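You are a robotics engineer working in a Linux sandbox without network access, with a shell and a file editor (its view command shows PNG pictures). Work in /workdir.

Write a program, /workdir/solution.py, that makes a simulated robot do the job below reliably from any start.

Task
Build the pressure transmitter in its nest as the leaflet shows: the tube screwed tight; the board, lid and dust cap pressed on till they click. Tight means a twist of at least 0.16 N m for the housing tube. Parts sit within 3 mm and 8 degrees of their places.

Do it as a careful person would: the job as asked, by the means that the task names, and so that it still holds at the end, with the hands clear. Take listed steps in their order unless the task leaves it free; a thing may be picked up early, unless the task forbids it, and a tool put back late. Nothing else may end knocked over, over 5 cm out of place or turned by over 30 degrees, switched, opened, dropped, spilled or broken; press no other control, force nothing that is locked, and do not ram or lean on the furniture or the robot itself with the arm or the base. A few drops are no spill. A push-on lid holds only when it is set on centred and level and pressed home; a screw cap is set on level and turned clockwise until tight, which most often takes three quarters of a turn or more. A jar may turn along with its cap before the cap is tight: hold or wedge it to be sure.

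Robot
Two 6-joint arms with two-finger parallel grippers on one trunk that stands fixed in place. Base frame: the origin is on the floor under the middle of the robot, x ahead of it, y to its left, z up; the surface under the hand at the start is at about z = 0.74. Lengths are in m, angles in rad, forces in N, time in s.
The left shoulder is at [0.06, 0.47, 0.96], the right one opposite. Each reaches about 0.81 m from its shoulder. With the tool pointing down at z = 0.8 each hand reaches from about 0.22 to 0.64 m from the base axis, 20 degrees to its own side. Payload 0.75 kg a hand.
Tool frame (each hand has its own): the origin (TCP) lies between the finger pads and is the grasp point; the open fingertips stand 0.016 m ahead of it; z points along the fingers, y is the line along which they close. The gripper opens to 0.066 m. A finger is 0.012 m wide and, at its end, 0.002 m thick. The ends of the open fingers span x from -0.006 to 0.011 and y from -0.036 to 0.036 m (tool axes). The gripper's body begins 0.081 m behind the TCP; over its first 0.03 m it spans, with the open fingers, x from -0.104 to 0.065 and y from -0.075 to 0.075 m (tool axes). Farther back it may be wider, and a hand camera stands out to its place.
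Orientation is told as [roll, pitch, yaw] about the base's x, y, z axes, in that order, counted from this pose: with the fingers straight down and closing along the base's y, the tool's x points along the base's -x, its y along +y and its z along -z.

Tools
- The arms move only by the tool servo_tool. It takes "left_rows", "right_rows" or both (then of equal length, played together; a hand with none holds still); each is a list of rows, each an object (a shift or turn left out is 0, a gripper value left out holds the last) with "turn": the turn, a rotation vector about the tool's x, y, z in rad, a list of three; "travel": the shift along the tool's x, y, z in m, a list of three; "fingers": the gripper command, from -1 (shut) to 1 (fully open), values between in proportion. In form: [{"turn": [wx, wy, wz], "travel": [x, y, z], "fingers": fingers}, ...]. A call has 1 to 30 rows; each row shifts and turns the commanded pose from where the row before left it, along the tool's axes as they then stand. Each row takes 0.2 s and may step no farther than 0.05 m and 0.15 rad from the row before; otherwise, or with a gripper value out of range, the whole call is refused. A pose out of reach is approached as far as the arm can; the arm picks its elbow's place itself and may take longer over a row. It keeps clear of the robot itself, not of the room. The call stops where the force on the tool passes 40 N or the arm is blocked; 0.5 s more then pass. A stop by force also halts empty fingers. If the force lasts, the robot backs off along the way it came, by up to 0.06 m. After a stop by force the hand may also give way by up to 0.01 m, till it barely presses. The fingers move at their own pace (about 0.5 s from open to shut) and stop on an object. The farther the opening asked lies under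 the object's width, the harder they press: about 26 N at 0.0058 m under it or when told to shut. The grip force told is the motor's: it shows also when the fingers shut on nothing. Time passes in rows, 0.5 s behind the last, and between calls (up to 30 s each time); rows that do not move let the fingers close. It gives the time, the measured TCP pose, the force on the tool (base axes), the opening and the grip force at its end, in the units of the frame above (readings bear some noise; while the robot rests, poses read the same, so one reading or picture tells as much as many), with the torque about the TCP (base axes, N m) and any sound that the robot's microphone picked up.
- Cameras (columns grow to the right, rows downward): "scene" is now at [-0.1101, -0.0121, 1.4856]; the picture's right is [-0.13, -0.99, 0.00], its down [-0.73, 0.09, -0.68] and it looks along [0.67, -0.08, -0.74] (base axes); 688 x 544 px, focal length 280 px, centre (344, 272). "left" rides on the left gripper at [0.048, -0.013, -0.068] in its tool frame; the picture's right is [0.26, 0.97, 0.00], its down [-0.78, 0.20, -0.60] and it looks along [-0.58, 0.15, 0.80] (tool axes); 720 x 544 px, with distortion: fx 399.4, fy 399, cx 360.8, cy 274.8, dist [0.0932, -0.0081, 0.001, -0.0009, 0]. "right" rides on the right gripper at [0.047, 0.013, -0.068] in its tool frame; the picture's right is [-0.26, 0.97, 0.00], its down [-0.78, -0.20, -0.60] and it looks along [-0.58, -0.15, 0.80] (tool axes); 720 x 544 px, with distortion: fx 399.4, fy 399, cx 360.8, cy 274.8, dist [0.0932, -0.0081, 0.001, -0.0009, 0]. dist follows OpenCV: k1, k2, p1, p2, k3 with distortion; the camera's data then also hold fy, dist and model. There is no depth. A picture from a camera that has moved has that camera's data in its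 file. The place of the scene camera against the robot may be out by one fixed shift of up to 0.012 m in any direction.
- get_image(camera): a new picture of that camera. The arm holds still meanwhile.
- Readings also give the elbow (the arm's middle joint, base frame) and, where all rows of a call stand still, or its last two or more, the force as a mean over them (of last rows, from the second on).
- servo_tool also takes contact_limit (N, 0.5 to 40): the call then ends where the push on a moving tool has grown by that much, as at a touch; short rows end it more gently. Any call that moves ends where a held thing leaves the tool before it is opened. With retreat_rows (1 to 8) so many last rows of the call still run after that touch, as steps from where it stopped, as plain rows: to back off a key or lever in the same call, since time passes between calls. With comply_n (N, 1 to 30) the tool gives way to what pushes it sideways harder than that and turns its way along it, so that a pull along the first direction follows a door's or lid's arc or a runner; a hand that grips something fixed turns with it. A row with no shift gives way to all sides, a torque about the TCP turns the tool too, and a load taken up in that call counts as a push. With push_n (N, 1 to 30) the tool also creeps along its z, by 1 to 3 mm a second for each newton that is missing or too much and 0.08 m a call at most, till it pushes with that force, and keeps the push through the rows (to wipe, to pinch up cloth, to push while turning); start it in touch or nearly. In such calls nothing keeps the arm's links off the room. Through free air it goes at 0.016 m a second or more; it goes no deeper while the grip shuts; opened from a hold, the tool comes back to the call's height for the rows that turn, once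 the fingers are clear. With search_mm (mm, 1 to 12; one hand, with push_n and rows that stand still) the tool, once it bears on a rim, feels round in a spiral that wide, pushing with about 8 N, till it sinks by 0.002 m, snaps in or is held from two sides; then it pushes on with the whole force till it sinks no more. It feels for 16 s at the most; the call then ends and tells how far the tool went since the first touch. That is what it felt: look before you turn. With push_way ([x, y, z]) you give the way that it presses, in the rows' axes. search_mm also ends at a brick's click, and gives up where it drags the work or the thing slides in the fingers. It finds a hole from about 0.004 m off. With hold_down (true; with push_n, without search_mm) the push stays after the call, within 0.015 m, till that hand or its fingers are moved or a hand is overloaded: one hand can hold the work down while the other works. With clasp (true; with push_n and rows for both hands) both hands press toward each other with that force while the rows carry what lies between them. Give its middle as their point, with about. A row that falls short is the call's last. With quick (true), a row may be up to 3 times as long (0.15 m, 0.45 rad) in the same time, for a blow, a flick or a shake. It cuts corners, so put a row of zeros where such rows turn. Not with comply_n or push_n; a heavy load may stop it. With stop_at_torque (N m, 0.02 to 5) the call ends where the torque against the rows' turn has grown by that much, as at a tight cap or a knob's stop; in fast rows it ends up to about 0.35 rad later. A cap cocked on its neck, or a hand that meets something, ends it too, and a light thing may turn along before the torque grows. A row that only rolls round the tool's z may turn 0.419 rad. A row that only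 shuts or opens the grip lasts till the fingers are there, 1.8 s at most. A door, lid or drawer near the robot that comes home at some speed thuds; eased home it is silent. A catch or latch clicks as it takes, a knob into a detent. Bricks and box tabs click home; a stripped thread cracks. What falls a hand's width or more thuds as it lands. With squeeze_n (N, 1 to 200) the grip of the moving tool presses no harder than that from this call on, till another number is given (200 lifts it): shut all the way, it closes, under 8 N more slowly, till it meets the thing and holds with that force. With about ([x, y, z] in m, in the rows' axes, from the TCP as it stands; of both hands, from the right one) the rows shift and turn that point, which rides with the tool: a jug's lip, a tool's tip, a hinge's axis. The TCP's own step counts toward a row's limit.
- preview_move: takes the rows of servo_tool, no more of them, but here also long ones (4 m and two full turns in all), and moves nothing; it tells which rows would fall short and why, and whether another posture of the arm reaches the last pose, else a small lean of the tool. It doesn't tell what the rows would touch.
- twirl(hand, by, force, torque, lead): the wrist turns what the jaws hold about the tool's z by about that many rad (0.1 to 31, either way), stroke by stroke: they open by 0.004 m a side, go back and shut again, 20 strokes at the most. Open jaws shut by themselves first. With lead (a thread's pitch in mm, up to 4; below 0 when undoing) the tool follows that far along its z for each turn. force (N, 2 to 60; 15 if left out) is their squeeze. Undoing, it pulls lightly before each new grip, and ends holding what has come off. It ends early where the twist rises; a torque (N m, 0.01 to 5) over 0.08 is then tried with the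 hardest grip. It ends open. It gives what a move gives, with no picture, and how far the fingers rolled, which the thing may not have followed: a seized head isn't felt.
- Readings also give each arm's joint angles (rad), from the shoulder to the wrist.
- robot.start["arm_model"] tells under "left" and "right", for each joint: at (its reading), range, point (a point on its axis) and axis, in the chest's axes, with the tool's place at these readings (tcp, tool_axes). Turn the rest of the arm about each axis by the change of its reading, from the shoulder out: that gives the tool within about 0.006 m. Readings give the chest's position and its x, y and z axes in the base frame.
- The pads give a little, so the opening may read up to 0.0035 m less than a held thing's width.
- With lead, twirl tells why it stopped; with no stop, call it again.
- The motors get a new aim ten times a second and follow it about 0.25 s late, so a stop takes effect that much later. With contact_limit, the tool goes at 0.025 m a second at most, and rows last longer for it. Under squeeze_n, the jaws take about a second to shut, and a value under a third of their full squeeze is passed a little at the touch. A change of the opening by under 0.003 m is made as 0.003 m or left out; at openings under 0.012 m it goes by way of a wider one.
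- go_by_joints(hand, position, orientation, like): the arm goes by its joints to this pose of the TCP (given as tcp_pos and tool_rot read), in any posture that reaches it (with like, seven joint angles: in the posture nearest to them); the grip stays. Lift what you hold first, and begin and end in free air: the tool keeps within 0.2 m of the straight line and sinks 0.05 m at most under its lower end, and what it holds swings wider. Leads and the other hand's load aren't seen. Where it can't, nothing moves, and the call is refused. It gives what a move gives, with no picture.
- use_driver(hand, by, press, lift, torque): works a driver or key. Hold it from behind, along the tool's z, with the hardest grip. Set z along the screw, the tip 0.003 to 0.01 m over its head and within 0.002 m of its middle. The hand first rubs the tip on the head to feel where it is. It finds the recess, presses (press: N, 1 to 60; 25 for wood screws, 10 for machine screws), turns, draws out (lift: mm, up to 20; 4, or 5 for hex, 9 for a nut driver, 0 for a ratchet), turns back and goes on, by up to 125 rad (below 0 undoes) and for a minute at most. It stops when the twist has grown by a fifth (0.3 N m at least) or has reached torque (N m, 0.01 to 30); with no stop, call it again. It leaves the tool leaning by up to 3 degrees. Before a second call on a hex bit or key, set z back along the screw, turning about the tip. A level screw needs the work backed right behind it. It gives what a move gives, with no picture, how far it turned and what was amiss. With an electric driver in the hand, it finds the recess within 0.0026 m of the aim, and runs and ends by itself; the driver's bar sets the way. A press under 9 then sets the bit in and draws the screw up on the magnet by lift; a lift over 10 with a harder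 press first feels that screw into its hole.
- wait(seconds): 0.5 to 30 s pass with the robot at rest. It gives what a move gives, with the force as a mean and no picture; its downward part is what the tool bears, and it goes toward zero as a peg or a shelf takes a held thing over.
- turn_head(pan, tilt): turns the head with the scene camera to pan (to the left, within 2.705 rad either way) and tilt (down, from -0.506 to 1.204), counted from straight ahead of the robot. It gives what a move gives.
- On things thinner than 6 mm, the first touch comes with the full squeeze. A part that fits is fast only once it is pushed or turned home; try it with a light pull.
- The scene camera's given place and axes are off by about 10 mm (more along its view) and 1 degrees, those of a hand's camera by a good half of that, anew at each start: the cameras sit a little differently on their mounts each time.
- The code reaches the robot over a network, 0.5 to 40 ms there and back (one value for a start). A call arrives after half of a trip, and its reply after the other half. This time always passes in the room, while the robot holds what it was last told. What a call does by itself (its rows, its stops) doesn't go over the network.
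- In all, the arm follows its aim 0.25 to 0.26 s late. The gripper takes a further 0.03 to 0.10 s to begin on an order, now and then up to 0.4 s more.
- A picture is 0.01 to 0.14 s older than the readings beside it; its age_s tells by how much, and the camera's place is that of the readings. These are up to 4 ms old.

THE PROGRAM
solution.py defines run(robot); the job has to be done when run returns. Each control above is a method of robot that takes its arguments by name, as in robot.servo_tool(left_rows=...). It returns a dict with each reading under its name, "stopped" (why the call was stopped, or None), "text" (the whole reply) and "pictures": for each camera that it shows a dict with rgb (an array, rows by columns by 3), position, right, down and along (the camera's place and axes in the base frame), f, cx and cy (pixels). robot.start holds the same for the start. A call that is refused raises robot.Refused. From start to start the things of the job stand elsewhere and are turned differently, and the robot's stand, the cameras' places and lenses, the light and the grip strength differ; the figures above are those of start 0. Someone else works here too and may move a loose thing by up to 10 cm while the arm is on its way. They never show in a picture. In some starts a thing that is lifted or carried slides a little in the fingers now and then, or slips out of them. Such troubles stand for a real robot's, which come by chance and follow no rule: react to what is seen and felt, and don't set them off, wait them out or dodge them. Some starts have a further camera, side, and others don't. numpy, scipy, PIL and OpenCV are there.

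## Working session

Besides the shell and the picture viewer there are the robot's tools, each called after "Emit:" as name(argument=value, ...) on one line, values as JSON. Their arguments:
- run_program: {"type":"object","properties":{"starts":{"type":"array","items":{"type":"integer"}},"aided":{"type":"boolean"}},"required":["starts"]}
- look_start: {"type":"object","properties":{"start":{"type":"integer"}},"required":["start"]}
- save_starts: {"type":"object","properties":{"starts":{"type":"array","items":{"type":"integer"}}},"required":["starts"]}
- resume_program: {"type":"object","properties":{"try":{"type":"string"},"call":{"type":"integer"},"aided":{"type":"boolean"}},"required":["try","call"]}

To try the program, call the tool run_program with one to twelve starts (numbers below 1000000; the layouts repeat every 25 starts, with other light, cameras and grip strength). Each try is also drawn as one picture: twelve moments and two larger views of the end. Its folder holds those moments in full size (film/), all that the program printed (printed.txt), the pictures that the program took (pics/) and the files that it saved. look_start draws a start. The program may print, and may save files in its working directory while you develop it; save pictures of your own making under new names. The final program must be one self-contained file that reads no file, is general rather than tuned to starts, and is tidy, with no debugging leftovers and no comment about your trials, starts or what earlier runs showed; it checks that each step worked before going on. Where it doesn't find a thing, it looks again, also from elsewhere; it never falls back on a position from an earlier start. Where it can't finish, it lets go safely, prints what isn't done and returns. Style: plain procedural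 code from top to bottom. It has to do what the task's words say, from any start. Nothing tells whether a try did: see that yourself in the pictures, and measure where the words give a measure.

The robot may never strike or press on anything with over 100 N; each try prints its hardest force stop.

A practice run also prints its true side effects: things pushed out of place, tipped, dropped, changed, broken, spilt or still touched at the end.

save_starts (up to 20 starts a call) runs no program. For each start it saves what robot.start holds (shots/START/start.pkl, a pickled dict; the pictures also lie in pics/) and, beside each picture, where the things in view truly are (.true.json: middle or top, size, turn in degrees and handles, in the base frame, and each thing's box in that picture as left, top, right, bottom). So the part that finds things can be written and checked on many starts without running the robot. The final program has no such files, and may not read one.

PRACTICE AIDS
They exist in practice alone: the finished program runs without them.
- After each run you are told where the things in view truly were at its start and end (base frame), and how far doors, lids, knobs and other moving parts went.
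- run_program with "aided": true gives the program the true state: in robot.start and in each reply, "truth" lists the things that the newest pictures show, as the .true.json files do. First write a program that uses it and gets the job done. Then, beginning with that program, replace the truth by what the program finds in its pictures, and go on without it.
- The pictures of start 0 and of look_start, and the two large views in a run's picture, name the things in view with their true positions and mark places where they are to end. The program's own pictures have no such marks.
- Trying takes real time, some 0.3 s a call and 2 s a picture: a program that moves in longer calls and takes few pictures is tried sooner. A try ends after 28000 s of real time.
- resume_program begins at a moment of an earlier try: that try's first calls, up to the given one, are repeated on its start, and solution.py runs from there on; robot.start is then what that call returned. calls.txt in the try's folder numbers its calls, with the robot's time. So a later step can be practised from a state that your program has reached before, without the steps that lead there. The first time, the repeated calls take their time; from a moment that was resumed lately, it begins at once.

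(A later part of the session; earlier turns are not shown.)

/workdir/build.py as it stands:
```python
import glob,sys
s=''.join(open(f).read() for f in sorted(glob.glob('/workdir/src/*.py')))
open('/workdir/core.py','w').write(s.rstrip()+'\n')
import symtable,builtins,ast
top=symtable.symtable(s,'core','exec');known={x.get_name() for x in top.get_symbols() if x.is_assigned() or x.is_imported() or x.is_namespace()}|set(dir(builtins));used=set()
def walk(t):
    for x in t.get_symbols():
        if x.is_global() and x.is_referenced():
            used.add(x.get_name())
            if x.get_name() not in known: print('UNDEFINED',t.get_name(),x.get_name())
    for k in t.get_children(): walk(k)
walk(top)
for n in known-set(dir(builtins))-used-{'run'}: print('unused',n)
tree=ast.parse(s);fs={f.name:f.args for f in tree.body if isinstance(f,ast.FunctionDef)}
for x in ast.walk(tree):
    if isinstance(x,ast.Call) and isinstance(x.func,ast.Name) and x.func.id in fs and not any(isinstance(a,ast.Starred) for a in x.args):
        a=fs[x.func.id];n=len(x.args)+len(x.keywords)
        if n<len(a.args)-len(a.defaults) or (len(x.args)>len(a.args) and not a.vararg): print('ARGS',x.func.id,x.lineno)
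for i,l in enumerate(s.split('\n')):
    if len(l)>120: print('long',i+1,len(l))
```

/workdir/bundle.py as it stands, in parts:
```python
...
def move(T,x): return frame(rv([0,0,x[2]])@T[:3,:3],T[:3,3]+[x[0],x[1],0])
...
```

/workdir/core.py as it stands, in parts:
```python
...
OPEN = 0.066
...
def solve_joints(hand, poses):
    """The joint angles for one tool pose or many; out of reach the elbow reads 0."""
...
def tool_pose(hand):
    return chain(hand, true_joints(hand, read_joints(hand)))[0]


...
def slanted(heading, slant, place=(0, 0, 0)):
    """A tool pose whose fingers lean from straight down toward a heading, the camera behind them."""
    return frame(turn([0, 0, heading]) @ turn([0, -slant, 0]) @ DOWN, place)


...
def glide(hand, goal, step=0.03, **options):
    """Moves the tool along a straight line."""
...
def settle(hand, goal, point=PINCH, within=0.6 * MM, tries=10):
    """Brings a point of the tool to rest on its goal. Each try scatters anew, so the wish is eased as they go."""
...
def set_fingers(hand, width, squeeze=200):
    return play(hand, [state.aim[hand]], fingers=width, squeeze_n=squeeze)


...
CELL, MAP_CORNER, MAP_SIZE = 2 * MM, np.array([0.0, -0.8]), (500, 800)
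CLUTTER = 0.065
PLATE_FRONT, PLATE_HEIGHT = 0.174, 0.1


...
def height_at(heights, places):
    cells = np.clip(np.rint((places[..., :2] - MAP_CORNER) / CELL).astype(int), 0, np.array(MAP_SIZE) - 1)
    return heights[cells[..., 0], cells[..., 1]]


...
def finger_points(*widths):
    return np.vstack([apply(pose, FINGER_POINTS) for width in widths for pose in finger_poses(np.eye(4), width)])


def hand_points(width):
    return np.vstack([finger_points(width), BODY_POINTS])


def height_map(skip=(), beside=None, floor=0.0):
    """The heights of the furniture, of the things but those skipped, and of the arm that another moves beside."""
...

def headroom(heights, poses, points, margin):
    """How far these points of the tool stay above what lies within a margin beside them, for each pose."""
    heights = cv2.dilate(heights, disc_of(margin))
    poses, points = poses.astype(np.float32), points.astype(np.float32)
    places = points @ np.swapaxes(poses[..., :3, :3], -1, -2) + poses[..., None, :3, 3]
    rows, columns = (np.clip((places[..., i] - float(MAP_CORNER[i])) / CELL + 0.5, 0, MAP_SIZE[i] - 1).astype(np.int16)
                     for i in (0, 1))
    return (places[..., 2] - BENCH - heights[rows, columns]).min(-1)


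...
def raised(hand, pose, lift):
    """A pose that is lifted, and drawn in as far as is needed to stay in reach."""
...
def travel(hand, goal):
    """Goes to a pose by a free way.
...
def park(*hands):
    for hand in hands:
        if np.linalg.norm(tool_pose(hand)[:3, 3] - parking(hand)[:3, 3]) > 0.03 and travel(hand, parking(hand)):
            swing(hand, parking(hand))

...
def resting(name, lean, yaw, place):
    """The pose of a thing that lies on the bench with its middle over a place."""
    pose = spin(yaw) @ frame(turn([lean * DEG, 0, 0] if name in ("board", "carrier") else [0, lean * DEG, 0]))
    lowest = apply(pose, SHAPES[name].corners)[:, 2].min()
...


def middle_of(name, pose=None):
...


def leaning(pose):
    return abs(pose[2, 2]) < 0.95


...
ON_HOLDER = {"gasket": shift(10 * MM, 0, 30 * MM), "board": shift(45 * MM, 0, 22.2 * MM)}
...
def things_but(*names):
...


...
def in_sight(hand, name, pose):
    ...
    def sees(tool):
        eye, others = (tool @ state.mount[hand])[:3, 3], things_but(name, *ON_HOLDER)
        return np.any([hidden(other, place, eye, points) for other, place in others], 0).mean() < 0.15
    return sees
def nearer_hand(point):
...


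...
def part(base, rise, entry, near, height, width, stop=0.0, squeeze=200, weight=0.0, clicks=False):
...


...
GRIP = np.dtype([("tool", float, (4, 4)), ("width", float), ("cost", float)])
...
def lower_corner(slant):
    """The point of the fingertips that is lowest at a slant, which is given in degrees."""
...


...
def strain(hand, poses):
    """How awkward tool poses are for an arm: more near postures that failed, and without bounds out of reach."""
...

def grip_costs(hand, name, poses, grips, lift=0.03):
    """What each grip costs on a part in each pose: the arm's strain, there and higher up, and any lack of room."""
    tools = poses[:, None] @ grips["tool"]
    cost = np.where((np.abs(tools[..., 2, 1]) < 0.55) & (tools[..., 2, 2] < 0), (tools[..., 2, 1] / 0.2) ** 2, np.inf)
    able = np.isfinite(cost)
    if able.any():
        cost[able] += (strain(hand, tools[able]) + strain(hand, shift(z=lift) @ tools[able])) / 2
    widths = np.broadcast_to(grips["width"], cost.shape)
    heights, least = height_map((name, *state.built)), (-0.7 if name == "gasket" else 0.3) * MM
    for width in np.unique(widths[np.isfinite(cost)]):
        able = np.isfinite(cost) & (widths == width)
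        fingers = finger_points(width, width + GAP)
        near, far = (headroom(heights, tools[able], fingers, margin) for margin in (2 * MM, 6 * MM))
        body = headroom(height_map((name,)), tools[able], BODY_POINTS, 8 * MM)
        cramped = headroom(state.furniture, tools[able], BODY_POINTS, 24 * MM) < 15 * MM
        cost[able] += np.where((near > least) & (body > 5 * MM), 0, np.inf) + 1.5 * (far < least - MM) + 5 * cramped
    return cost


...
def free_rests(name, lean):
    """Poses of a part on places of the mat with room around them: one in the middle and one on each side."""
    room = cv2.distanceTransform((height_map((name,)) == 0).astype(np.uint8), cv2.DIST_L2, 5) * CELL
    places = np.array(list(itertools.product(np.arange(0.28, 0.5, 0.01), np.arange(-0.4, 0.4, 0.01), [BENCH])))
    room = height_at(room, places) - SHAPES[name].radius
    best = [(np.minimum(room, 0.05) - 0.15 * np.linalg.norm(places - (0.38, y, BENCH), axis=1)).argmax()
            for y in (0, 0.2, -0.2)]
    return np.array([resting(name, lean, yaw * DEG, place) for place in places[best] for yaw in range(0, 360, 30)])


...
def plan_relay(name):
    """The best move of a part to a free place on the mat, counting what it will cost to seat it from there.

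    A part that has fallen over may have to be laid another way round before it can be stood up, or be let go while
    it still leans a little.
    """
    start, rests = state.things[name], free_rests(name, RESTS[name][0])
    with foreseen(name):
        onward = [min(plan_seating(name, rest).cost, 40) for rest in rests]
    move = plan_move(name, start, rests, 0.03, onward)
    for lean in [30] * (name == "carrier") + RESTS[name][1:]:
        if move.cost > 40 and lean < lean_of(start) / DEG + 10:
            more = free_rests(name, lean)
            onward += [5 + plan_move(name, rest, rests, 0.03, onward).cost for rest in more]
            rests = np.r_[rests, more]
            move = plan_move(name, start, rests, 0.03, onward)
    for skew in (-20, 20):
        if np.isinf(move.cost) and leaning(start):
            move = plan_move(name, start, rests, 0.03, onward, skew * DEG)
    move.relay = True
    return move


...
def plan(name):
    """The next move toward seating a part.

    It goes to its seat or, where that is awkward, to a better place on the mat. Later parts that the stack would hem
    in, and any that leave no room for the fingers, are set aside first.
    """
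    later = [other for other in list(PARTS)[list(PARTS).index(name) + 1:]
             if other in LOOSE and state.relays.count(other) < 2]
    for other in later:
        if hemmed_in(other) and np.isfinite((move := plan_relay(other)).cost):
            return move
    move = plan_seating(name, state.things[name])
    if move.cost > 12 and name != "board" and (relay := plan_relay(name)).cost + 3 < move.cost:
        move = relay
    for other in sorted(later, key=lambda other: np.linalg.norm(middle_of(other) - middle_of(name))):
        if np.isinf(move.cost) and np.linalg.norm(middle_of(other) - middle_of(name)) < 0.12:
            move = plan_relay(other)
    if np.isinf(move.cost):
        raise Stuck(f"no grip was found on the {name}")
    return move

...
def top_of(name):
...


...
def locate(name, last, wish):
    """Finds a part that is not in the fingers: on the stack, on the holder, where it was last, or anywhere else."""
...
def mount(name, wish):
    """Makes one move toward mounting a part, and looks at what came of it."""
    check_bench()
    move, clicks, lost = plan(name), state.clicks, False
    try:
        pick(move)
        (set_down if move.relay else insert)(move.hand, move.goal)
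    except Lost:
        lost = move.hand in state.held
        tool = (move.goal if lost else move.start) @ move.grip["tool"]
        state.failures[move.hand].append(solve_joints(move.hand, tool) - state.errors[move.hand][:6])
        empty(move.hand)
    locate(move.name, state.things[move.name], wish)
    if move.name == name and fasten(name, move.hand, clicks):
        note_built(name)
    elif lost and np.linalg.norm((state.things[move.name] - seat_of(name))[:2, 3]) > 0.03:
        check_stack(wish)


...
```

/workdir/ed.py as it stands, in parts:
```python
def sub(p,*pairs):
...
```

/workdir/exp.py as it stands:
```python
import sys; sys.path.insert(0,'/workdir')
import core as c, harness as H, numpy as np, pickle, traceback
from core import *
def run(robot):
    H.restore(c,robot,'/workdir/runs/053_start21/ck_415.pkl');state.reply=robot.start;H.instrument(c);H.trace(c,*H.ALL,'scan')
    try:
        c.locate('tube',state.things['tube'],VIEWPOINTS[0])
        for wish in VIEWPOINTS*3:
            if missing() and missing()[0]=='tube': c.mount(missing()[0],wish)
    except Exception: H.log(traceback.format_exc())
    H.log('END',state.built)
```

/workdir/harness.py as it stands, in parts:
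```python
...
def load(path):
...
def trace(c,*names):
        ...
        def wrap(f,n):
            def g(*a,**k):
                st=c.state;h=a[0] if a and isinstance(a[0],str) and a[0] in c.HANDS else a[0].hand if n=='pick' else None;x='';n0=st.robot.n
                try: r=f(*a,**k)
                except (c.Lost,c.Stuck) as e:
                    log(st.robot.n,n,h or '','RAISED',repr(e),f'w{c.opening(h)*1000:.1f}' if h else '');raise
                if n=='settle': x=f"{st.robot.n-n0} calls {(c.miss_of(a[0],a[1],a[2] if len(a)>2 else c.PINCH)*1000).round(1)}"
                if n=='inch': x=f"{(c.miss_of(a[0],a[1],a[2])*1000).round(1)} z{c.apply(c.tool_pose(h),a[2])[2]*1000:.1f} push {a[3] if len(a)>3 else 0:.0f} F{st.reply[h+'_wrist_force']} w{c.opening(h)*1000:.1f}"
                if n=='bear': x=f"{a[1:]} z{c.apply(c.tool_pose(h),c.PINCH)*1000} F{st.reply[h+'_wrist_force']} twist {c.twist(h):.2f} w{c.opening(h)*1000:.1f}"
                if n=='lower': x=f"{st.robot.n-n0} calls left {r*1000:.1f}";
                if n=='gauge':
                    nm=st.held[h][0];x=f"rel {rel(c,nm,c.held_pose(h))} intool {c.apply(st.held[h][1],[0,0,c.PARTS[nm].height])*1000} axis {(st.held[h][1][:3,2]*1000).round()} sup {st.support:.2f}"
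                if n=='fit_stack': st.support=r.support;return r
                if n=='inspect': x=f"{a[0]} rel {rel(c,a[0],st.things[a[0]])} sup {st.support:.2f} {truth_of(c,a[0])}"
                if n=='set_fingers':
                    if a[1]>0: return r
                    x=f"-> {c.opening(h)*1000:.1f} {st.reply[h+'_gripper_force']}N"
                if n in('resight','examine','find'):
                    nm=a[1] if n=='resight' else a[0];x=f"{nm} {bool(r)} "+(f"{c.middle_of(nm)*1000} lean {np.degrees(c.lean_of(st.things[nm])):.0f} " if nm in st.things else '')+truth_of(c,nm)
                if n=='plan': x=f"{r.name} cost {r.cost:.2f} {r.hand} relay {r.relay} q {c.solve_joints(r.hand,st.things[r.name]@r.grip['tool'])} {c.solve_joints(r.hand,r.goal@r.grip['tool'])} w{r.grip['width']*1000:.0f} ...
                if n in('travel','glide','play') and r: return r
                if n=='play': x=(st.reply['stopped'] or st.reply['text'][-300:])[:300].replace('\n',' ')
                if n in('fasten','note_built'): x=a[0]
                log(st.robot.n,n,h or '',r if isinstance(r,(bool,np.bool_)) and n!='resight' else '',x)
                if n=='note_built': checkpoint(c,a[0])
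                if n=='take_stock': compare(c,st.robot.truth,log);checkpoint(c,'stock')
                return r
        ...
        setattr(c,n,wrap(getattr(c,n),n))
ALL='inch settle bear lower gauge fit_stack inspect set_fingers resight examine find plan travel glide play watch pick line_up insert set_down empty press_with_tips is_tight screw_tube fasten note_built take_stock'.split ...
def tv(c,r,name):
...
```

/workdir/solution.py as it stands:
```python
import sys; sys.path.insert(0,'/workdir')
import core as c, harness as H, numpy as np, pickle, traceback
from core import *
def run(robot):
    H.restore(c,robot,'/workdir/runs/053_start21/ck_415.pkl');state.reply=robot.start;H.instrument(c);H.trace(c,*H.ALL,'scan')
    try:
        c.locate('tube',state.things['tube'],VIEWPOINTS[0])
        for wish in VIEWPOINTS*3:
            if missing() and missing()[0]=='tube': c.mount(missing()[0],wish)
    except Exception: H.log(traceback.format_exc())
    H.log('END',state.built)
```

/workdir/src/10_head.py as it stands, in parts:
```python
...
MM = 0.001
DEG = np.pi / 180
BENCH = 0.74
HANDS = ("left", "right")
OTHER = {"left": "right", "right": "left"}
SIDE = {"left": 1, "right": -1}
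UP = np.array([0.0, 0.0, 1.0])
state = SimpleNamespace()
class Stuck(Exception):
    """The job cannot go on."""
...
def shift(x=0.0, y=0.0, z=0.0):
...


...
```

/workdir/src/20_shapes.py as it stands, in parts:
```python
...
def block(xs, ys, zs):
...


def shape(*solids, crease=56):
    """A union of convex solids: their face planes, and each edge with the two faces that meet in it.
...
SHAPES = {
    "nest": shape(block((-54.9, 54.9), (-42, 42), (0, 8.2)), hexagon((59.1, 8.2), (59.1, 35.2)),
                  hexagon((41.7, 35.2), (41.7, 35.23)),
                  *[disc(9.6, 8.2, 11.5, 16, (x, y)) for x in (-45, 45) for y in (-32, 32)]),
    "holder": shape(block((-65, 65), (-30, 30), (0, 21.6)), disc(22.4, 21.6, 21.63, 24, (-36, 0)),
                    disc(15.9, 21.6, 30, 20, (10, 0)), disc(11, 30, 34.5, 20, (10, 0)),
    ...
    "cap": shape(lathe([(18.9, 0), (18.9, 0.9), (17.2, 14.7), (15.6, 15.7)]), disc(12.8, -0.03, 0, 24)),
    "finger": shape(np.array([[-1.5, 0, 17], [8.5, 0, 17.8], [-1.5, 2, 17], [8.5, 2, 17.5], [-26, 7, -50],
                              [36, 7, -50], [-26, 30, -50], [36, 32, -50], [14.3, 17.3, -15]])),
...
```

```bash
cd /workdir && python3 - <<'EOF'
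from ed import sub
sub('src/20_shapes.py','''    "finger": shape(''','''    "plate": shape(block((-300, PLATE_FRONT / MM), (-800, 800), (0, PLATE_HEIGHT / MM))),
    "finger": shape(''')
sub('src/10_head.py','''BENCH = 0.74
''','''BENCH = 0.74
PLATE_FRONT, PLATE_HEIGHT = 0.174, 0.1
''')
sub('src/35_room.py','''CLUTTER = 0.065
PLATE_FRONT, PLATE_HEIGHT = 0.174, 0.1
''','''CLUTTER = 0.065
''','''def headroom(heights, poses, points, margin):''','''def room_around(name):
    """A map of how far it is to the nearest other thing."""
    return cv2.distanceTransform((height_map((name,)) == 0).astype(np.uint8), cv2.DIST_L2, 5) * CELL


def headroom(heights, poses, points, margin):''')
sub('src/60_find.py','''        eye, others = (tool @ state.mount[hand])[:3, 3], things_but(name, *ON_HOLDER)
''','''        eye, others = (tool @ state.mount[hand])[:3, 3], things_but(name, *ON_HOLDER) + [("plate", shift(z=BENCH))]
''')
sub('src/70_plan.py','''    room = cv2.distanceTransform((height_map((name,)) == 0).astype(np.uint8), cv2.DIST_L2, 5) * CELL
''','','''    room = height_at(room, places) - SHAPES[name].radius''','''    room = height_at(room_around(name), places) - SHAPES[name].radius''',
'''        cost[able] += np.where((near > least) & (body > 5 * MM), 0, np.inf) + 1.5 * (far < least - MM) + 5 * cramped
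''','''        free = (near > least) & (body > 5 * MM) & off_plate(tools[able], 10 * MM)
        cost[able] += np.where(free, 0, np.inf) + 1.5 * (far < least - MM) + 5 * cramped
''','''def grip_costs(hand, name, poses, grips, lift=0.03):''','''def off_plate(tools, margin):
    """Whether the open fingers stay in front of the robot's plate."""
    return (tools[..., 0, :3] @ finger_points(OPEN).T).min(-1) + tools[..., 0, 3] > PLATE_FRONT + margin


def grip_costs(hand, name, poses, grips, lift=0.03):''',
'''    """The next move toward seating a part.
''','''    """The next move toward seating a part; its cost is without bounds if there is no grip.
''','''    if np.isinf(move.cost):
        raise Stuck(f"no grip was found on the {name}")
    return move''','''    return move''')
open('src/80_handle.py','a').write('''

def roll_clear(name):
    """Rolls a lying part toward the side with more room, with a fingertip on its back. Tells whether that could be."""
    middle, across = middle_of(name), np.cross(state.things[name][:3, 2], UP)
    way = max((across, -across), key=lambda way: height_at(room_around(name), middle + 0.025 * way))
    start = np.r_[middle[:2], top_of(name) - 4 * MM] - 8 * MM * way
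    poses = np.array([slanted(heading * DEG, slant * DEG, start) @ shift(*-lower_corner(slant))
                      for heading in range(0, 360, 15) for slant in range(-48, 49, 6)])
    ends = [poses, shift(*0.045 * way) @ poses, shift(z=0.02) @ poses]
    free = off_plate(poses, 4 * MM) & (headroom(height_map((name,)), np.array(ends), hand_points(0), 6 * MM) > 0).all(0)
    hand = nearer_hand(middle)
    costs = np.where(free, sum(strain(hand, end) for end in ends), np.inf)
    if not leaning(state.things[name]) or np.isinf(costs.min()):
        return False
    start, end, above = (end[costs.argmin()] for end in ends)
    park(OTHER[hand])
    set_fingers(hand, 0)
    if travel(hand, above) and settle(hand, above, within=MM) and glide(hand, start, 0.004):
        glide(hand, end, 0.003)
    glide(hand, raised(hand, tool_pose(hand), 0.03), 0.008)
    return True
''')
sub('src/90_run.py','''    move, clicks, lost = plan(name), state.clicks, False
    try:
''','''    move, clicks, lost = plan(name), state.clicks, False
    if np.isinf(move.cost):
        if not roll_clear(name):
            raise Stuck(f"no grip was found on the {name}")
        return locate(name, state.things[name], wish)
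    try:
''')
sub('harness.py','''                if n=='plan': x=''','''                if n=='plan' and np.isinf(r.cost): x=f"{a[0]} NO GRIP"
                elif n=='plan': x=''',"note_built take_stock'","note_built take_stock roll_clear'")
EOF
python3 build.py; cat > t40.py <<'EOF'
import pickle,glob,numpy as np,core as c
from core import *
np.set_printoptions(precision=3,suppress=True,linewidth=200)
n,d=pickle.load(open('runs/053_start21/ck_board.pkl','rb'));vars(c.state).update(d)
class Done(Exception): pass
def trav(hand,p): print('   roll',hand,solve_joints(hand,p),p[:3,2],p[:3,3],strain(hand,p));raise Done
c.travel=trav;c.park=lambda *a:0;c.set_fingers=lambda *a:0
for pos,yaw in (((0.199,-0.189),-75),((0.22,-0.18),-75),((0.24,-0.18),-75),((0.195,-0.1),90),((0.195,0.3),90),((0.195,0.0),-90),((0.195,0.42),-90),((0.215,0.0),-90),((0.235,0.0),-90),((0.255,0.0),-90),((0.45,-0.077),0),((0.386,0),90),((0.66,0.1),90),((0.66,0.3),90),((0.66,-0.48),90)):
    c.state.things['tube']=c.resting('tube',90.6,np.radians(yaw),np.array([*pos,0.74]))
    m=c.plan('tube');print(pos,yaw,round(m.cost,1),getattr(m,'skew',''),getattr(m,'name',''))
    if np.isinf(m.cost):
        try: print('   ',c.roll_clear('tube'))
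        except Done: pass
EOF
python3 t40.py
```

```text
(0.199, -0.189) -75 inf  
   roll right [0.906 0.342 2.081 0.385 1.022 0.654] [-0.407  0.    -0.914] [ 0.197 -0.191  0.814] 1.084202337114718
(0.22, -0.18) -75 21.2 0.3490658503988659 tube
(0.24, -0.18) -75 13.8 0.0 tube
(0.195, -0.1) 90 inf  
   roll right [1.006 0.562 1.717 0.47  1.202 0.758] [-0.5    0.    -0.866] [ 0.195 -0.1    0.814] 1.6357296098917193
(0.195, 0.3) 90 inf  
   roll left [-0.627  0.23   2.336 -0.347  1.04  -0.379] [-0.5    0.    -0.866] [0.195 0.3   0.814] 1.283270812566702
(0.195, 0.0) -90 inf  
   roll left [-1.108  0.81   1.235 -0.474  1.373 -0.948] [-0.5    0.    -0.866] [ 0.195 -0.     0.814] 1.7470249703208474
(0.195, 0.42) -90 inf  
   roll left [-0.21   0.124  2.519 -0.123  1.016 -0.118] [-0.5    0.    -0.866] [0.195 0.42  0.814] 1.1135934817481412
(0.215, 0.0) -90 inf  
   roll left [-1.22   0.684  1.377 -0.109  1.119 -1.171] [-0.105  0.    -0.995] [ 0.211 -0.     0.815] 0.6882998489902458
(0.235, 0.0) -90 16.6 0.0 tube
(0.255, 0.0) -90 14.7 0.0 tube
(0.45, -0.077) 0 14.8 0.0 tube
(0.386, 0) 90 20.7 0.3490658503988659 tube
(0.66, 0.1) 90 inf  
    False
(0.66, 0.3) 90 inf  
    False
(0.66, -0.48) 90 inf  
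    False
```

```bash
cd /workdir && python3 - <<'EOF'
s=open('src/80_handle.py').read()
s=s[:s.index('def roll_clear')]+'''def roll_clear(name):
    """Rolls a lying part toward the side with more room, with a fingertip on its back. Tells whether there is a way."""
    def appeal(way):
        return min(height_at(room_around(name), top + 0.025 * way), 0.03) - 0.002 * way[0] * np.sign(top[0] - 0.4)

    top, across = np.r_[middle_of(name)[:2], top_of(name) - 4 * MM], np.cross(state.things[name][:3, 2], UP)
    hand, way = nearer_hand(top), max((across, -across), key=appeal)
    for behind in MM * np.array([8, 3, -2]) if leaning(state.things[name]) else ():
        starts = np.array([slanted(heading * DEG, slant * DEG, top - behind * way) @ shift(*-lower_corner(slant))
                           for heading in range(0, 360, 15) for slant in range(-60, 61, 6)])
        strokes = np.array([shift(z=0.02) @ starts, starts, shift(*0.045 * way) @ starts])
        free = (headroom(height_map((name,)), strokes, hand_points(0), 4 * MM) > 0) & off_plate(strokes, 4 * MM)
        costs = np.where(free, strain(hand, strokes), np.inf).sum(0)
        if np.isfinite(costs.min()):
            above, start, end = strokes[:, costs.argmin()]
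            park(OTHER[hand])
            set_fingers(hand, 0)
            if travel(hand, above) and settle(hand, above, within=MM) and glide(hand, start, 0.004):
                glide(hand, end, 0.003)
            glide(hand, raised(hand, tool_pose(hand), 0.03), 0.008)
            return True
    return False
'''
open('src/80_handle.py','w').write(s)
EOF
python3 build.py; python3 t40.py | tail -8; cp exp.py solution.py
```

```text
(0.45, -0.077) 0 14.8 0.0 tube
(0.386, 0) 90 20.7 0.3490658503988659 tube
(0.66, 0.1) 90 inf  
    False
(0.66, 0.3) 90 inf  
    False
(0.66, -0.48) 90 inf  
   roll right [-0.21   0.835  1.268  0.889  0.808 -1.558] [ 0.473  0.473 -0.743] [ 0.664 -0.484  0.816] 4.195954135132515
```

Emit:
resume_program(try="053_start21", call=415, aided=true)

```text
start 21: the program ran to its end; ended at 1051 s after 280 calls; force stops 0; side effects: none; picture: runs/055_start21/film.png
truly, at the start (base frame, m): pressure port middle [0.321, 0.218, 0.766], turned -114.0 degrees; sealing gasket middle [0.517, 0.221, 0.772], turned -57.0 degrees; measuring cell middle [0.571, -0.019, 0.747], turned 156.0 degrees; board carrier middle [0.518, 0.082, 0.752], turned 136.0 degrees; circuit board middle [0.536, 0.191, 0.781], turned -57.0 degrees; housing tube middle [0.489, -0.079, 0.761], turned -8.0 degrees; connector lid middle [0.32, -0.253, 0.754], turned -174.0 degrees; dust cap middle [0.446, -0.285, 0.748], turned 28.0 degrees; parts holder middle [0.511, 0.229, 0.757], turned -57.0 degrees
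truly, at the end (base frame, m): pressure port middle [0.45, 0.0, 0.777], turned -152.0 degrees; housing tube middle [0.45, 0.0, 0.825], turned -148.0 degrees; connector lid middle [0.32, -0.253, 0.754], turned -174.0 degrees; dust cap middle [0.446, -0.285, 0.748], turned 28.0 degrees; parts holder middle [0.511, 0.229, 0.757], turned -57.0 degrees; transmitter leaflet middle [0.739, 0.124, 0.873], turned -86.0 degrees
```

```bash
cd /workdir; grep -v " inch \| bear " runs/055_start21/log.txt | cut -c1-200 | head -60; python3 - <<'EOF'
import pickle,numpy as np,core as c
n,d=pickle.load(open('runs/053_start21/ck_board.pkl','rb'))
for y in (0.1,0.3): print(y,[round(float(c.height_at(d['furniture'],np.array([x,y,0]))),2) for x in np.arange(0.62,0.71,0.01)])
EOF
```

```text
419 examine   tube False TRUE [ 201 -188  760] yaw -164.0 tilt 91
424 scan   
426 scan   
428 scan   
432 scan   
434 scan   
440 examine   tube True [ 198.31 -188.09  758.95] lean 91 TRUE [ 201 -188  760] yaw -165.0 tilt 91
440 scan   
440 find   tube True [ 198.31 -188.09  758.95] lean 91 TRUE [ 201 -188  760] yaw -165.0 tilt 91
445 examine   tube True [ 198.09 -189.23  760.3 ] lean 91 TRUE [ 201 -188  760] yaw -165.0 tilt 91
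445 plan   tube NO GRIP
446 set_fingers right True -> 0.0 23.6N
451 settle right True 4 calls [-0.6 -0.2  0.5  2.9  6.3  9.1]
454 roll_clear  True 
457 examine   tube False TRUE [ 215 -184  760] yaw -165.0 tilt 91
464 examine   tube True [ 212.78 -184.73  758.95] lean 91 TRUE [ 215 -184  760] yaw -165.0 tilt 91
464 scan   
464 find   tube True [ 212.78 -184.73  758.95] lean 91 TRUE [ 215 -184  760] yaw -165.0 tilt 91
469 examine   tube True [ 212.05 -183.96  760.49] lean 91 TRUE [ 215 -184  760] yaw -165.0 tilt 91
469 plan   tube NO GRIP
470 set_fingers right True -> 0.0 21.5N
475 settle right True 4 calls [-1.1 -0.4  0.1 -5.6  7.8  6.5]
478 roll_clear  True 
481 examine   tube True [ 228.15 -180.34  758.3 ] lean 92 TRUE [ 231 -180  760] yaw -162.0 tilt 91
484 plan   tube cost 21.13 right relay False q [0.55 0.52 2.33 1.32 0.83 0.77] [ 1.11  0.83  1.24 -1.    0.91  1.69] w40 skew 0.00
487 resight   tube True [ 229.53 -180.82  759.04] lean 91 TRUE [ 231 -180  760] yaw -162.0 tilt 91
489 resight   tube True [ 229.43 -181.43  758.9 ] lean 91 TRUE [ 231 -180  760] yaw -162.0 tilt 91
498 settle right True 8 calls [-0.8 -0.   0.7  1.4  4.7 -1.5]
510 settle right True 11 calls [-0.6 -0.4  0.8  6.5  3.3 -3.4]
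511 set_fingers right True -> 39.3 30.2N
512 pick right  
514 watch right True 
516 gauge right True rel [-3.5  4.5 79.  18.   2.7  0.1] intool [ 5.45 -0.11 10.38] axis [-751.   -8. -660.] sup 0.83
539 settle right True 23 calls [ 0.1 -1.2 -0.2 -3.9 -1.7 -5.5]
541 gauge right True rel [ 0.1  1.2 74.2  3.5  1.8  0. ] intool [ 5.6  -0.12 10.29] axis [-752.   -7. -660.] sup 0.83
550 settle right True 9 calls [ 0.5 -0.4  0.4 -3.9  1.7  7.2]
552 gauge right True rel [-0.3  0.5 73.8  3.2 -1.9  0. ] intool [ 5.43 -0.13 10.23] axis [-752.   -6. -659.] sup 0.78
552 line_up right True 
589 lower right  37 calls left 0.4
592 insert right  
597 inspect  True tube rel [-0.3 -0.   4.5 -2.2  6.   0. ] sup 0.85 TRUE [450   0 830] yaw -152.0 tilt 0
604 settle left True 1 calls [ 0.1 -0.6 -0.   0.2 -3.2 -3.1]
605 set_fingers left True -> 38.9 30.2N
611 settle left True 2 calls [ 1.   0.7 -0.9  3.4 -1.4  0.2]
612 set_fingers left True -> 38.9 30.1N
619 settle left True 3 calls [ 0.4  0.4 -0.1  2.6 -0.9 -1.5]
620 set_fingers left True -> 38.9 30.1N
626 settle left True 2 calls [ 0.1 -0.3  2.9 -1.8 -4.6  6.5]
627 set_fingers left True -> 38.9 30.1N
632 settle left True 1 calls [ 0.2  0.1 -2.6  5.2  3.5  3.5]
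633 set_fingers left True -> 38.9 30.3N
639 settle left True 2 calls [ 0.   1.2 -0.8  0.8 -1.5  1.4]
640 set_fingers left True -> 38.9 30.1N
646 settle left True 2 calls [-0.6  1.2 -1.6  5.3  2.   6.3]
647 set_fingers left True -> 38.9 30.4N
653 settle left True 2 calls [ 0.3 -0.1  1.  -4.  -0.7  6.4]
654 set_fingers left True -> 38.9 29.6N
660 settle left True 2 calls [-0.4 -0.7  0.8 -2.3 -2.8 -1.7]
661 set_fingers left True -> 38.9 30.2N
667 settle left True 2 calls [ 0.6  0.5 -2.2 -1.3 -1.3  3.4]
0.1 [0.0, 0.09, 0.11, 0.14, 0.17, 0.19, 0.22, 0.25, 0.27]
0.3 [0.11, 0.14, 0.16, 0.18, 0.21, 0.22, 0.23, 0.25, 0.25]
```

```bash
cd /workdir && cat src/40_vision.py src/50_calib.py; cat build.py
```

```text
# ---------------------------------------------------------------- fitting shapes to pictures

def project(view, points):
    """The pixels of points that are given in the camera's frame."""
    depth = np.maximum(points[..., 2], MM)
    x, y = np.clip(points[..., 0] / depth, -2, 2), np.clip(points[..., 1] / depth, -2, 2)
    k1, k2, p1, p2, _ = view.dist
    r = x * x + y * y
    scale = 1 + k1 * r + k2 * r * r
    return np.stack([x * scale + 2 * p1 * x * y + p2 * (r + 2 * x * x),
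                     y * scale + p1 * (r + 2 * y * y) + 2 * p2 * x * y], -1) * view.focal + view.centre


def pixels_of(view, points):
    return project(view, apply(inverse(view.pose), points))


def in_picture(view, pixels):
    return ((pixels > 5) & (pixels < np.array(view.rgb.shape[1::-1]) - 6)).all(1)


def on_plane(view, pixels, height):
    """Where the rays through these pixels meet a level plane."""
    flat = ((np.array(pixels, float) - view.centre) / view.focal).reshape(-1, 1, 2)
    flat = cv2.undistortPoints(flat, np.eye(3), view.dist)[:, 0]
    rays = np.c_[flat, np.ones(len(flat))] @ view.pose[:3, :3].T
    return view.pose[:3, 3] + rays * ((height - view.pose[2, 3]) / np.minimum(rays[:, 2:], -0.02))


def view_of(picture):
    left, _, right = np.linalg.svd(np.c_[picture["right"], picture["down"], picture["along"]])
    image = cv2.GaussianBlur(picture["rgb"].astype(np.float32), (0, 0), 0.7)
    soft = cv2.GaussianBlur(image, (0, 0), 1.0)
    return SimpleNamespace(rgb=picture["rgb"], image=image, pose=frame(left @ right, picture["position"]),
                           slopes=(cv2.Sobel(soft, -1, 1, 0) / 8, cv2.Sobel(soft, -1, 0, 1) / 8),
                           focal=np.array([picture["f"], picture.get("fy", picture["f"])]),
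                           centre=np.array([picture["cx"], picture["cy"]]),
                           dist=np.array(picture.get("dist", np.zeros(5)), float), fingers=[])


def camera_pose(hand, joints, errors=None):
    errors = state.errors[hand] if errors is None else errors
    return chain(hand, true_joints(hand, joints, errors))[0] @ state.mount[hand] @ nudge(errors[12:])


def look(hand):
    """A picture of a hand's camera, with its calibrated pose and the fingers that may be in its way."""
    view = view_of(state.robot.get_image(camera=hand)["pictures"][hand])
    view.hand, view.width = hand, opening(hand)
    view.joints = solve_joints(hand, view.pose @ inverse(state.mount[hand]))
    view.tool = chain(hand, true_joints(hand, view.joints))[0]
    view.pose = camera_pose(hand, view.joints)
    view.fingers = finger_poses(view.tool, view.width) + finger_poses(tool_pose(OTHER[hand]), opening(OTHER[hand]))
    return view


def hidden(name, pose, eye, points, margin=0.0):
    """Which points a shape hides from an eye."""
    solid, back = SHAPES[name], inverse(pose)
    eye, rays = apply(back, eye), apply(back, points) - apply(back, eye)
    length = np.linalg.norm(rays, axis=1)
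    covered = np.zeros(len(points), bool)
    near = np.linalg.norm(np.cross(rays, solid.middle - eye), axis=1) < (solid.radius + margin) * length
    for planes in solid.planes if near.any() else ():
        rate = rays[near] @ planes[:, :3].T
        crossing = -(planes[:, :3] @ eye + planes[:, 3] - margin + 2e-5) / np.where(np.abs(rate) < 1e-12, 1e-12, rate)
        enter, leave = np.where(rate < 0, crossing, -9).max(1), np.where(rate >= 0, crossing, 9).min(1)
        covered[near] |= (enter < leave) & (leave > 0) & (enter < 1 - 0.2 * MM / length[near])
    return covered


def outline(view, name, pose, others=(), gap=3.0):
    """Points along the edges of a shape that a camera can see, and the edges' directions."""
    solid, eye = SHAPES[name], view.pose[:3, 3]
    facing = solid.faces[..., :3] @ apply(inverse(pose), eye) + solid.faces[..., 3] > 0
    ends = apply(pose, solid.ends[(facing[:, 0] != facing[:, 1]) | (solid.sharp & facing.any(1))])
    seen = apply(inverse(view.pose), ends)
    length = np.linalg.norm(np.diff(project(view, seen), axis=1)[:, 0], axis=1) * (seen[..., 2].min(1) > 0.015)
    total = np.cumsum(length)
    along = np.arange(gap / 2, length.sum() - 1e-6, gap)
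    edge = np.searchsorted(total, along)
    ways = ends[edge, 1] - ends[edge, 0]
    points = ends[edge, 1] - ways * ((total[edge] - along) / length[edge])[:, None]
    keep = in_picture(view, pixels_of(view, points))
    screens = [(name, pose, 0)] + [(n, p, 0) for n, p in others] + [("finger", p, 0.5 * MM) for p in view.fingers]
    for screen, place, margin in screens:
        keep[keep] = ~hidden(screen, place, eye, points[keep], margin)
    return points[keep], ways[keep] / np.linalg.norm(ways[keep], axis=1)[:, None]


def edge_pixels(view, points, ways):
    """The pixels of edge points and the directions across the edges."""
    pixels = pixels_of(view, points)
    along = pixels_of(view, points + 0.1 * MM * ways) - pixels
    along /= np.linalg.norm(along, axis=1)[:, None] + 1e-12
    return pixels, np.c_[-along[:, 1], along[:, 0]]


def snap(view, pixels, across, reach):
    """How far from each pixel the best edge of the picture lies, and how clear it is (0 to 1)."""
    steps = np.arange(-reach - 1, reach + 1.01, 0.5)
    colours = 0
    for aside in (-1.3, 0, 1.3):
        grid = (pixels + aside * across[:, ::-1] * [1, -1])[:, None] + across[:, None] * steps[:, None]
        colours = colours + cv2.remap(view.image, grid.astype(np.float32), None, cv2.INTER_CUBIC,
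                                      borderMode=cv2.BORDER_REPLICATE) / 3
    slope = np.linalg.norm(colours[:, 2:] - colours[:, :-2], axis=2)
    before, here, after = slope[:, :-2], slope[:, 1:-1], slope[:, 2:]
    merit = np.sqrt(here) * np.exp(-0.8 * (steps[2:-2] / reach) ** 2) * ((here >= before) & (here > after))
    best = np.arange(len(pixels)), merit.argmax(1)
    a, b, c = before[best], here[best], after[best]
    clear = np.clip((b - 3) / 6, 0, 1) * (merit[best] > 0)
    return np.where(clear > 0, steps[2:-2][best[1]] + 0.25 * (a - c) / np.minimum(a - 2 * b + c, -1e-6), 0), clear


def edge_strength(gx, gy, across):
    """How well the picture's slopes tell of an edge that runs the expected way (0 to 1)."""
    right = np.linalg.norm(gx * across[..., :1] + gy * across[..., 1:], axis=-1)
    wrong = np.linalg.norm(gx * across[..., 1:] - gy * across[..., :1], axis=-1)
    return np.maximum(right - 1.5 * wrong, 0) / (right + 4)


def best_shift(view, pixels, across, reach, step=2):
    """The shift in the picture that lays these edges best on its own, and how well (0 to 1)."""
    if len(pixels) < 10:
        return np.zeros(2), 0.0
    steps = np.arange(-(reach // step), reach // step + 1) * step
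    shifts = np.stack(np.meshgrid(steps, steps), -1).reshape(-1, 1, 2)
    at = np.clip(np.rint(pixels).astype(int) + shifts, 0, np.array(view.rgb.shape[1::-1]) - 1)
    scores = edge_strength(*(slope[at[..., 1], at[..., 0]] for slope in view.slopes), across).mean(1)
    return shifts[scores.argmax(), 0], scores.max()


def aligned(view, name, pose, turns=(-6, -3, 0, 3, 6), reach=12, others=()):
    """Turns and shifts a resting thing till its edges lie best on those of the picture. Returns (score, pose)."""
    middle, found = apply(pose, SHAPES[name].middle), []
    for angle in turns:
        turned = about(middle, spin(angle * DEG)) @ pose
        pixel_shift, score = best_shift(view, *edge_pixels(view, *outline(view, name, turned, others, 5)), reach)
        found.append((score, shift(*(on_plane(view, [pixels_of(view, middle) + pixel_shift], middle[2])[0] - middle))
                      @ turned))
    return max(found, key=lambda pair: pair[0])


def unknown(name, pose, spread, axes=None):
    """A pose to be fitted. The spread (3 mm, 3 degrees) tells how far it may be off along and about the axes."""
    if axes is None:
        axes = frame(place=apply(pose, SHAPES[name].middle))
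    return SimpleNamespace(name=name, start=pose, pose=pose, axes=axes, change=np.zeros(6),
                           spread=np.array(spread, float) * np.repeat([MM, DEG], 3))


def displace(body, change):
    body.change, body.pose = change, body.axes @ nudge(change) @ inverse(body.axes) @ body.start


def edge_rates(view, points, across, axes):
    """How fast edge points cross their edges in the picture as they move along and about the axes."""
    here = pixels_of(view, points)
    rate = np.stack([((pixels_of(view, points + 1e-6 * e) - here) * across).sum(1) * 1e6 for e in np.eye(3)], 1)
    return np.c_[rate @ axes[:3, :3], np.cross(points - axes[:3, 3], rate) @ axes[:3, :3]]


def fit(views, bodies, reaches=(8, 5, 3, 2, 2), screens=(), camera_spread=(0.5, 0.15)):
    """Fits bodies and cameras together to the edges in the pictures.

    Each body gets its pose, the count of its edge points in view, the share of them that was found (support) and
    the covariance of its change. Returns the cameras with theirs.
    """
    cameras = [unknown(None, v.pose, np.repeat(camera_spread, 3), v.pose) for v in views]
    views = [SimpleNamespace(**vars(v)) for v in views]
    every = cameras + bodies
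    slots = [slice(6 * i, 6 * i + 6) for i in range(len(every))]
    for reach in reaches:
        prior = np.concatenate([u.spread for u in every]) ** -2
        normal, pull = np.diag(prior), -prior * np.concatenate([u.change for u in every])
        for body in bodies:
            body.count, body.support = 0, 0.0
        for (view, camera, own), (body, slot) in itertools.product(zip(views, cameras, slots),
                                                                   zip(bodies, slots[len(views):])):
            view.pose = camera.pose
            others = [(b.name, b.pose) for b in bodies if b is not body] + list(screens)
            points, ways = outline(view, body.name, body.pose, others)
            if len(points) == 0:
                continue
            pixels, across = edge_pixels(view, points, ways)
            offset, clear = snap(view, pixels, across, reach)
            rates = np.zeros((len(points), len(prior)))
            rates[:, own] = -edge_rates(view, points, across, camera.axes)
            rates[:, slot] = edge_rates(view, points, across, body.axes)
            weight = clear / (1 + (offset / (0.2 * reach + 0.1)) ** 2) / 2
            normal += rates.T @ (rates * weight[:, None])
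            pull += rates.T @ (weight * offset)
            body.count += len(points)
            body.support += np.sum((clear > 0.1) & (np.abs(offset) < 1.0))
        covariance = np.linalg.inv(normal)
        step = covariance @ pull
        for u, slot in zip(every, slots):
            displace(u, u.change + step[slot])
            u.covariance = covariance[slot, slot]
    for body in bodies:
        body.support /= max(body.count, 1)
    return cameras


def likely_changes(views, body, screens, scale, count):
    """Draws many changes of a body's pose, and gives those that lay its edges best on the pictures' own."""
    steps, rates, profiles = np.arange(-60, 61), [np.zeros((1, 6))], [np.zeros((1, 121))]
    for view in views:
        points, ways = outline(view, body.name, body.pose, screens, 6)
        if len(points):
            pixels, across = edge_pixels(view, points, ways)
            grid = (pixels[:, None] + across[:, None] * steps[:, None]).astype(np.float32)
            profiles.append(edge_strength(*(cv2.remap(s, grid, None, cv2.INTER_LINEAR) for s in view.slopes),
                                          across[:, None]))
            rates.append(edge_rates(view, points, across, body.axes))
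    rates, profiles = np.vstack(rates), np.vstack(profiles)
    draws = np.random.default_rng(0).normal(size=(5000, 6)) * scale
    offsets = (draws * body.spread) @ rates.T
    scores = profiles[np.arange(len(rates)), np.clip(np.rint(offsets).astype(int), -60, 60) + 60].mean(1)
    best = []
    for _ in range(count):
        best.append(scores.argmax())
        scores[np.abs(offsets - offsets[best[-1]]).mean(1) < 2.5] = -1
    return body.change + draws[best] * body.spread


def sought(views, body, screens):
    """The body, fitted from the best of several starts within its spread."""
    tries = []
    for change in likely_changes(views, body, screens, 1.0, 4):
        one = SimpleNamespace(**vars(body))
        displace(one, change)
        displace(one, likely_changes(views, one, screens, 0.25, 1)[0])
        fit(views, [one], (4, 3, 2, 2), screens, (0.2, 0.05))
        tries.append(one)
    return max(tries, key=lambda one: one.support - 0.004 * np.sum((one.change / one.spread) ** 2))

# ---------------------------------------------------------------- calibration
# The errors of an arm: 6 joint offsets, 6 sags per metre of lever, and 6 for the camera's seat on the gripper.

ERROR_SPREAD = np.array([0.02, 0.03, 0.03, 0.05, 0.05, 0.08, 1e-6, 0.015, 0.015, 0.01, 0.02, 1e-6,
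                         0.005, 0.005, 0.007, 0.012, 0.012, 0.012])
FIXED = [1e-3] * 6


def whitener(covariance, floor):
    """The matrix that turns a miss into standard deviations; the floor (mm, degrees) adds to the covariance."""
    return np.linalg.inv(np.linalg.cholesky(covariance + np.diag(np.repeat([floor[0] * MM, floor[1] * DEG], 3) ** 2)))


def seat_camera(hand, views):
    """Finds the camera's seat on the gripper from the fingertips in its pictures."""
    share = np.linspace(0, 1, 14)[:, None, None]
    edge = (TIP_EDGES[:, 0] + share * (TIP_EDGES[:, 1] - TIP_EDGES[:, 0])).reshape(-1, 3)
    way = np.tile(TIP_EDGES[:, 1] - TIP_EDGES[:, 0], (len(share), 1))
    way /= np.linalg.norm(way, axis=1)[:, None]
    views = [SimpleNamespace(**vars(v)) for v in views]
    for view in views:
        tips = finger_poses(np.eye(4), view.width)
        view.points = np.vstack([apply(tip, edge) for tip in tips])
        view.ways = np.vstack([way @ tip[:3, :3].T for tip in tips])
    view, guesses = views[0], []
    for depth, roll in itertools.product(np.arange(-16, 17, 4) * MM, (-DEG, 0, DEG)):
        view.pose = state.mount[hand] @ nudge([0, 0, depth, 0, 0, roll])
        pixel_shift, score = best_shift(view, *edge_pixels(view, view.points, view.ways), 69, 3)
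        guesses.append((score, np.r_[-pixel_shift / view.focal * (0.088 - depth), depth, 0, 0, roll]))
    change = max(guesses, key=lambda guess: guess[0])[1]
    prior = np.diag(ERROR_SPREAD[12:] ** -2)
    for reach in (10, 8, 6, 4, 3, 2, 2):
        normal, pull, found = prior.copy(), -prior @ change, []
        for view in views:
            view.pose = state.mount[hand] @ nudge(change)
            keep = in_picture(view, pixels_of(view, view.points))
            pixels, across = edge_pixels(view, view.points[keep], view.ways[keep])
            offset, clear = snap(view, pixels, across, reach)
            rates = -edge_rates(view, view.points[keep], across, view.pose)
            weight = clear / (1 + (offset / (0.2 * reach + 0.1)) ** 2)
            normal += rates.T @ (rates * weight[:, None])
            pull += rates.T @ (weight * offset)
            found.append(np.mean((clear > 0.1) & (np.abs(offset) < 1)))
        change = change + np.linalg.solve(normal, pull)
    if np.mean(found) < 0.85:
        return False
    state.seat[hand] = change, whitener(np.linalg.inv(normal), (0.2, 0.05))
    state.errors[hand][12:] = change
    return True


def recalibrate():
    """Solves for the errors of both arms and the nest's pose from all sightings of the nest."""
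    def nest_of(values):
        return shift(*values[36:39]) @ spin(values[39])

    def misses(values):
        errors = dict(zip(HANDS, values[:36].reshape(2, 18)))
        out = [errors[hand] / ERROR_SPREAD for hand in HANDS] + [[(values[38] - BENCH) / MM]]
        out += [white @ (errors[hand][12:] - change) for hand, (change, white) in state.seat.items()]
        for view in state.sightings:
            camera = camera_pose(view.hand, view.joints, errors[view.hand])
            out.append(view.white @ change_of(inverse(nest_of(values) @ view.seen_from) @ camera))
        return np.concatenate(out)

    nest = state.things["nest"]
    start = np.r_[state.errors["left"], state.errors["right"], nest[:3, 3], yaw_of(nest)]
    values = least_squares(misses, start, x_scale=np.r_[ERROR_SPREAD, ERROR_SPREAD, [0.01] * 4], loss="soft_l1",
                           f_scale=3, max_nfev=8).x
    state.errors = dict(zip(HANDS, values[:36].reshape(2, 18)))
    state.things["nest"] = nest_of(values)


def place_camera(view, reaches):
    """Notes in a view from where it saw the nest. Tells whether the nest's edges were found."""
    nest = unknown("nest", state.things["nest"], FIXED)
    camera = fit([view], [nest], reaches, camera_spread=(15, 5))[0]
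    view.seen_from, view.white = inverse(nest.pose) @ camera.pose, whitener(camera.covariance, (0.2, 0.04))
    return nest.support > 0.45 and nest.count > 150


def sight_nest(view):
    """Finds the nest in a picture and adds that to the calibration."""
    nest = state.things["nest"]
    score, seen = spot(view, "nest", nest[:3, 3], np.array([0.07, 0.07]), 2 * MM, [0])[0]
    seen = seen @ spin(np.pi * (abs(wrap(yaw_of(seen) - yaw_of(nest))) > np.pi / 2))
    view.pose, view.fingers = nest @ inverse(aligned(view, "nest", seen)[1]) @ view.pose, []
    if score < 0.4 or not place_camera(view, (12, 12, 10, 8, 8, 5, 4, 3, 2, 2)):
        return False
    del view.masks, view.slopes
    state.sightings.append(view)
    recalibrate()
    return True


def spot_nest():
    """Turns the head till the scene camera shows the nest, known by its blue socket. Returns the view and the pose."""
    for pan, tilt in ((0, 0.95), (0.25, 0.85), (-0.25, 0.85)):
        state.robot.turn_head(pan=pan, tilt=tilt)
        view = survey()
        for score, pose in spot_in_scene(view, "nest", [0]):
            rim = pixels_of(view, apply(pose, disc(40, 25, 25, 12) * MM)).astype(np.float32)
            if score > 0.4 and cv2.remap(view.masks["blue"], rim[None], None, cv2.INTER_LINEAR).mean() > 0.6:
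                return view, pose
    raise Stuck("the nest was not found")


def calibrate(hand):
    """Looks at the fingertips, then at the nest from several sides."""
    views = []
    for width in (0.03, OPEN):
        set_fingers(hand, width)
        views.append(look(hand))
    seated = seat_camera(hand, views)
    count = 0
    for wish in ((0.2, 0, 0, 0), (0.13, 25, 0, 0), (0.11, 5, 40, 0), (0.09, -10, 0, 0), (0.11, 5, -40, 0),
                 (0.11, 25, -25, 50), (0.11, 25, 25, -50), (0.16, 10, 20, 0), (0.16, 10, -20, 0)):
        if count < 7 and go_to_see(hand, apply(state.things["nest"], [0, 0, 0.02]), *wish, floor=CLUTTER):
            view = look(hand)
            seated = seated or seat_camera(hand, [view] + views)
            count += sight_nest(view)
    park(hand)
    if count < 4 or not seated:
        raise Stuck(f"the {hand} arm could not be calibrated on the nest")


def refine_calibration():
    """Reads all pictures of the nest again, starting from where the calibration puts their cameras."""
    for reach in (4, 3, 2, 2):
        for view in state.sightings:
            view.pose = camera_pose(view.hand, view.joints)
            place_camera(view, (reach, reach))
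        recalibrate()
import glob,sys
s=''.join(open(f).read() for f in sorted(glob.glob('/workdir/src/*.py')))
open('/workdir/core.py','w').write(s.rstrip()+'\n')
import symtable,builtins,ast
top=symtable.symtable(s,'core','exec');known={x.get_name() for x in top.get_symbols() if x.is_assigned() or x.is_imported() or x.is_namespace()}|set(dir(builtins));used=set()
def walk(t):
    for x in t.get_symbols():
        if x.is_global() and x.is_referenced():
            used.add(x.get_name())
            if x.get_name() not in known: print('UNDEFINED',t.get_name(),x.get_name())
    for k in t.get_children(): walk(k)
walk(top)
for n in known-set(dir(builtins))-used-{'run'}: print('unused',n)
tree=ast.parse(s);fs={f.name:f.args for f in tree.body if isinstance(f,ast.FunctionDef)}
for x in ast.walk(tree):
    if isinstance(x,ast.Call) and isinstance(x.func,ast.Name) and x.func.id in fs and not any(isinstance(a,ast.Starred) for a in x.args):
        a=fs[x.func.id];n=len(x.args)+len(x.keywords)
        if n<len(a.args)-len(a.defaults) or (len(x.args)>len(a.args) and not a.vararg): print('ARGS',x.func.id,x.lineno)
for i,l in enumerate(s.split('\n')):
    if len(l)>120: print('long',i+1,len(l))
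```

```bash
cd /workdir && python3 build.py && cp core.py solution.py && md5sum solution.py && wc -l solution.py && grep -n "open(\|pickle\|truth\|/workdir" solution.py
```

```text
1f68b4a15c261e91a51c75a310f6e033  solution.py
1972 solution.py
```

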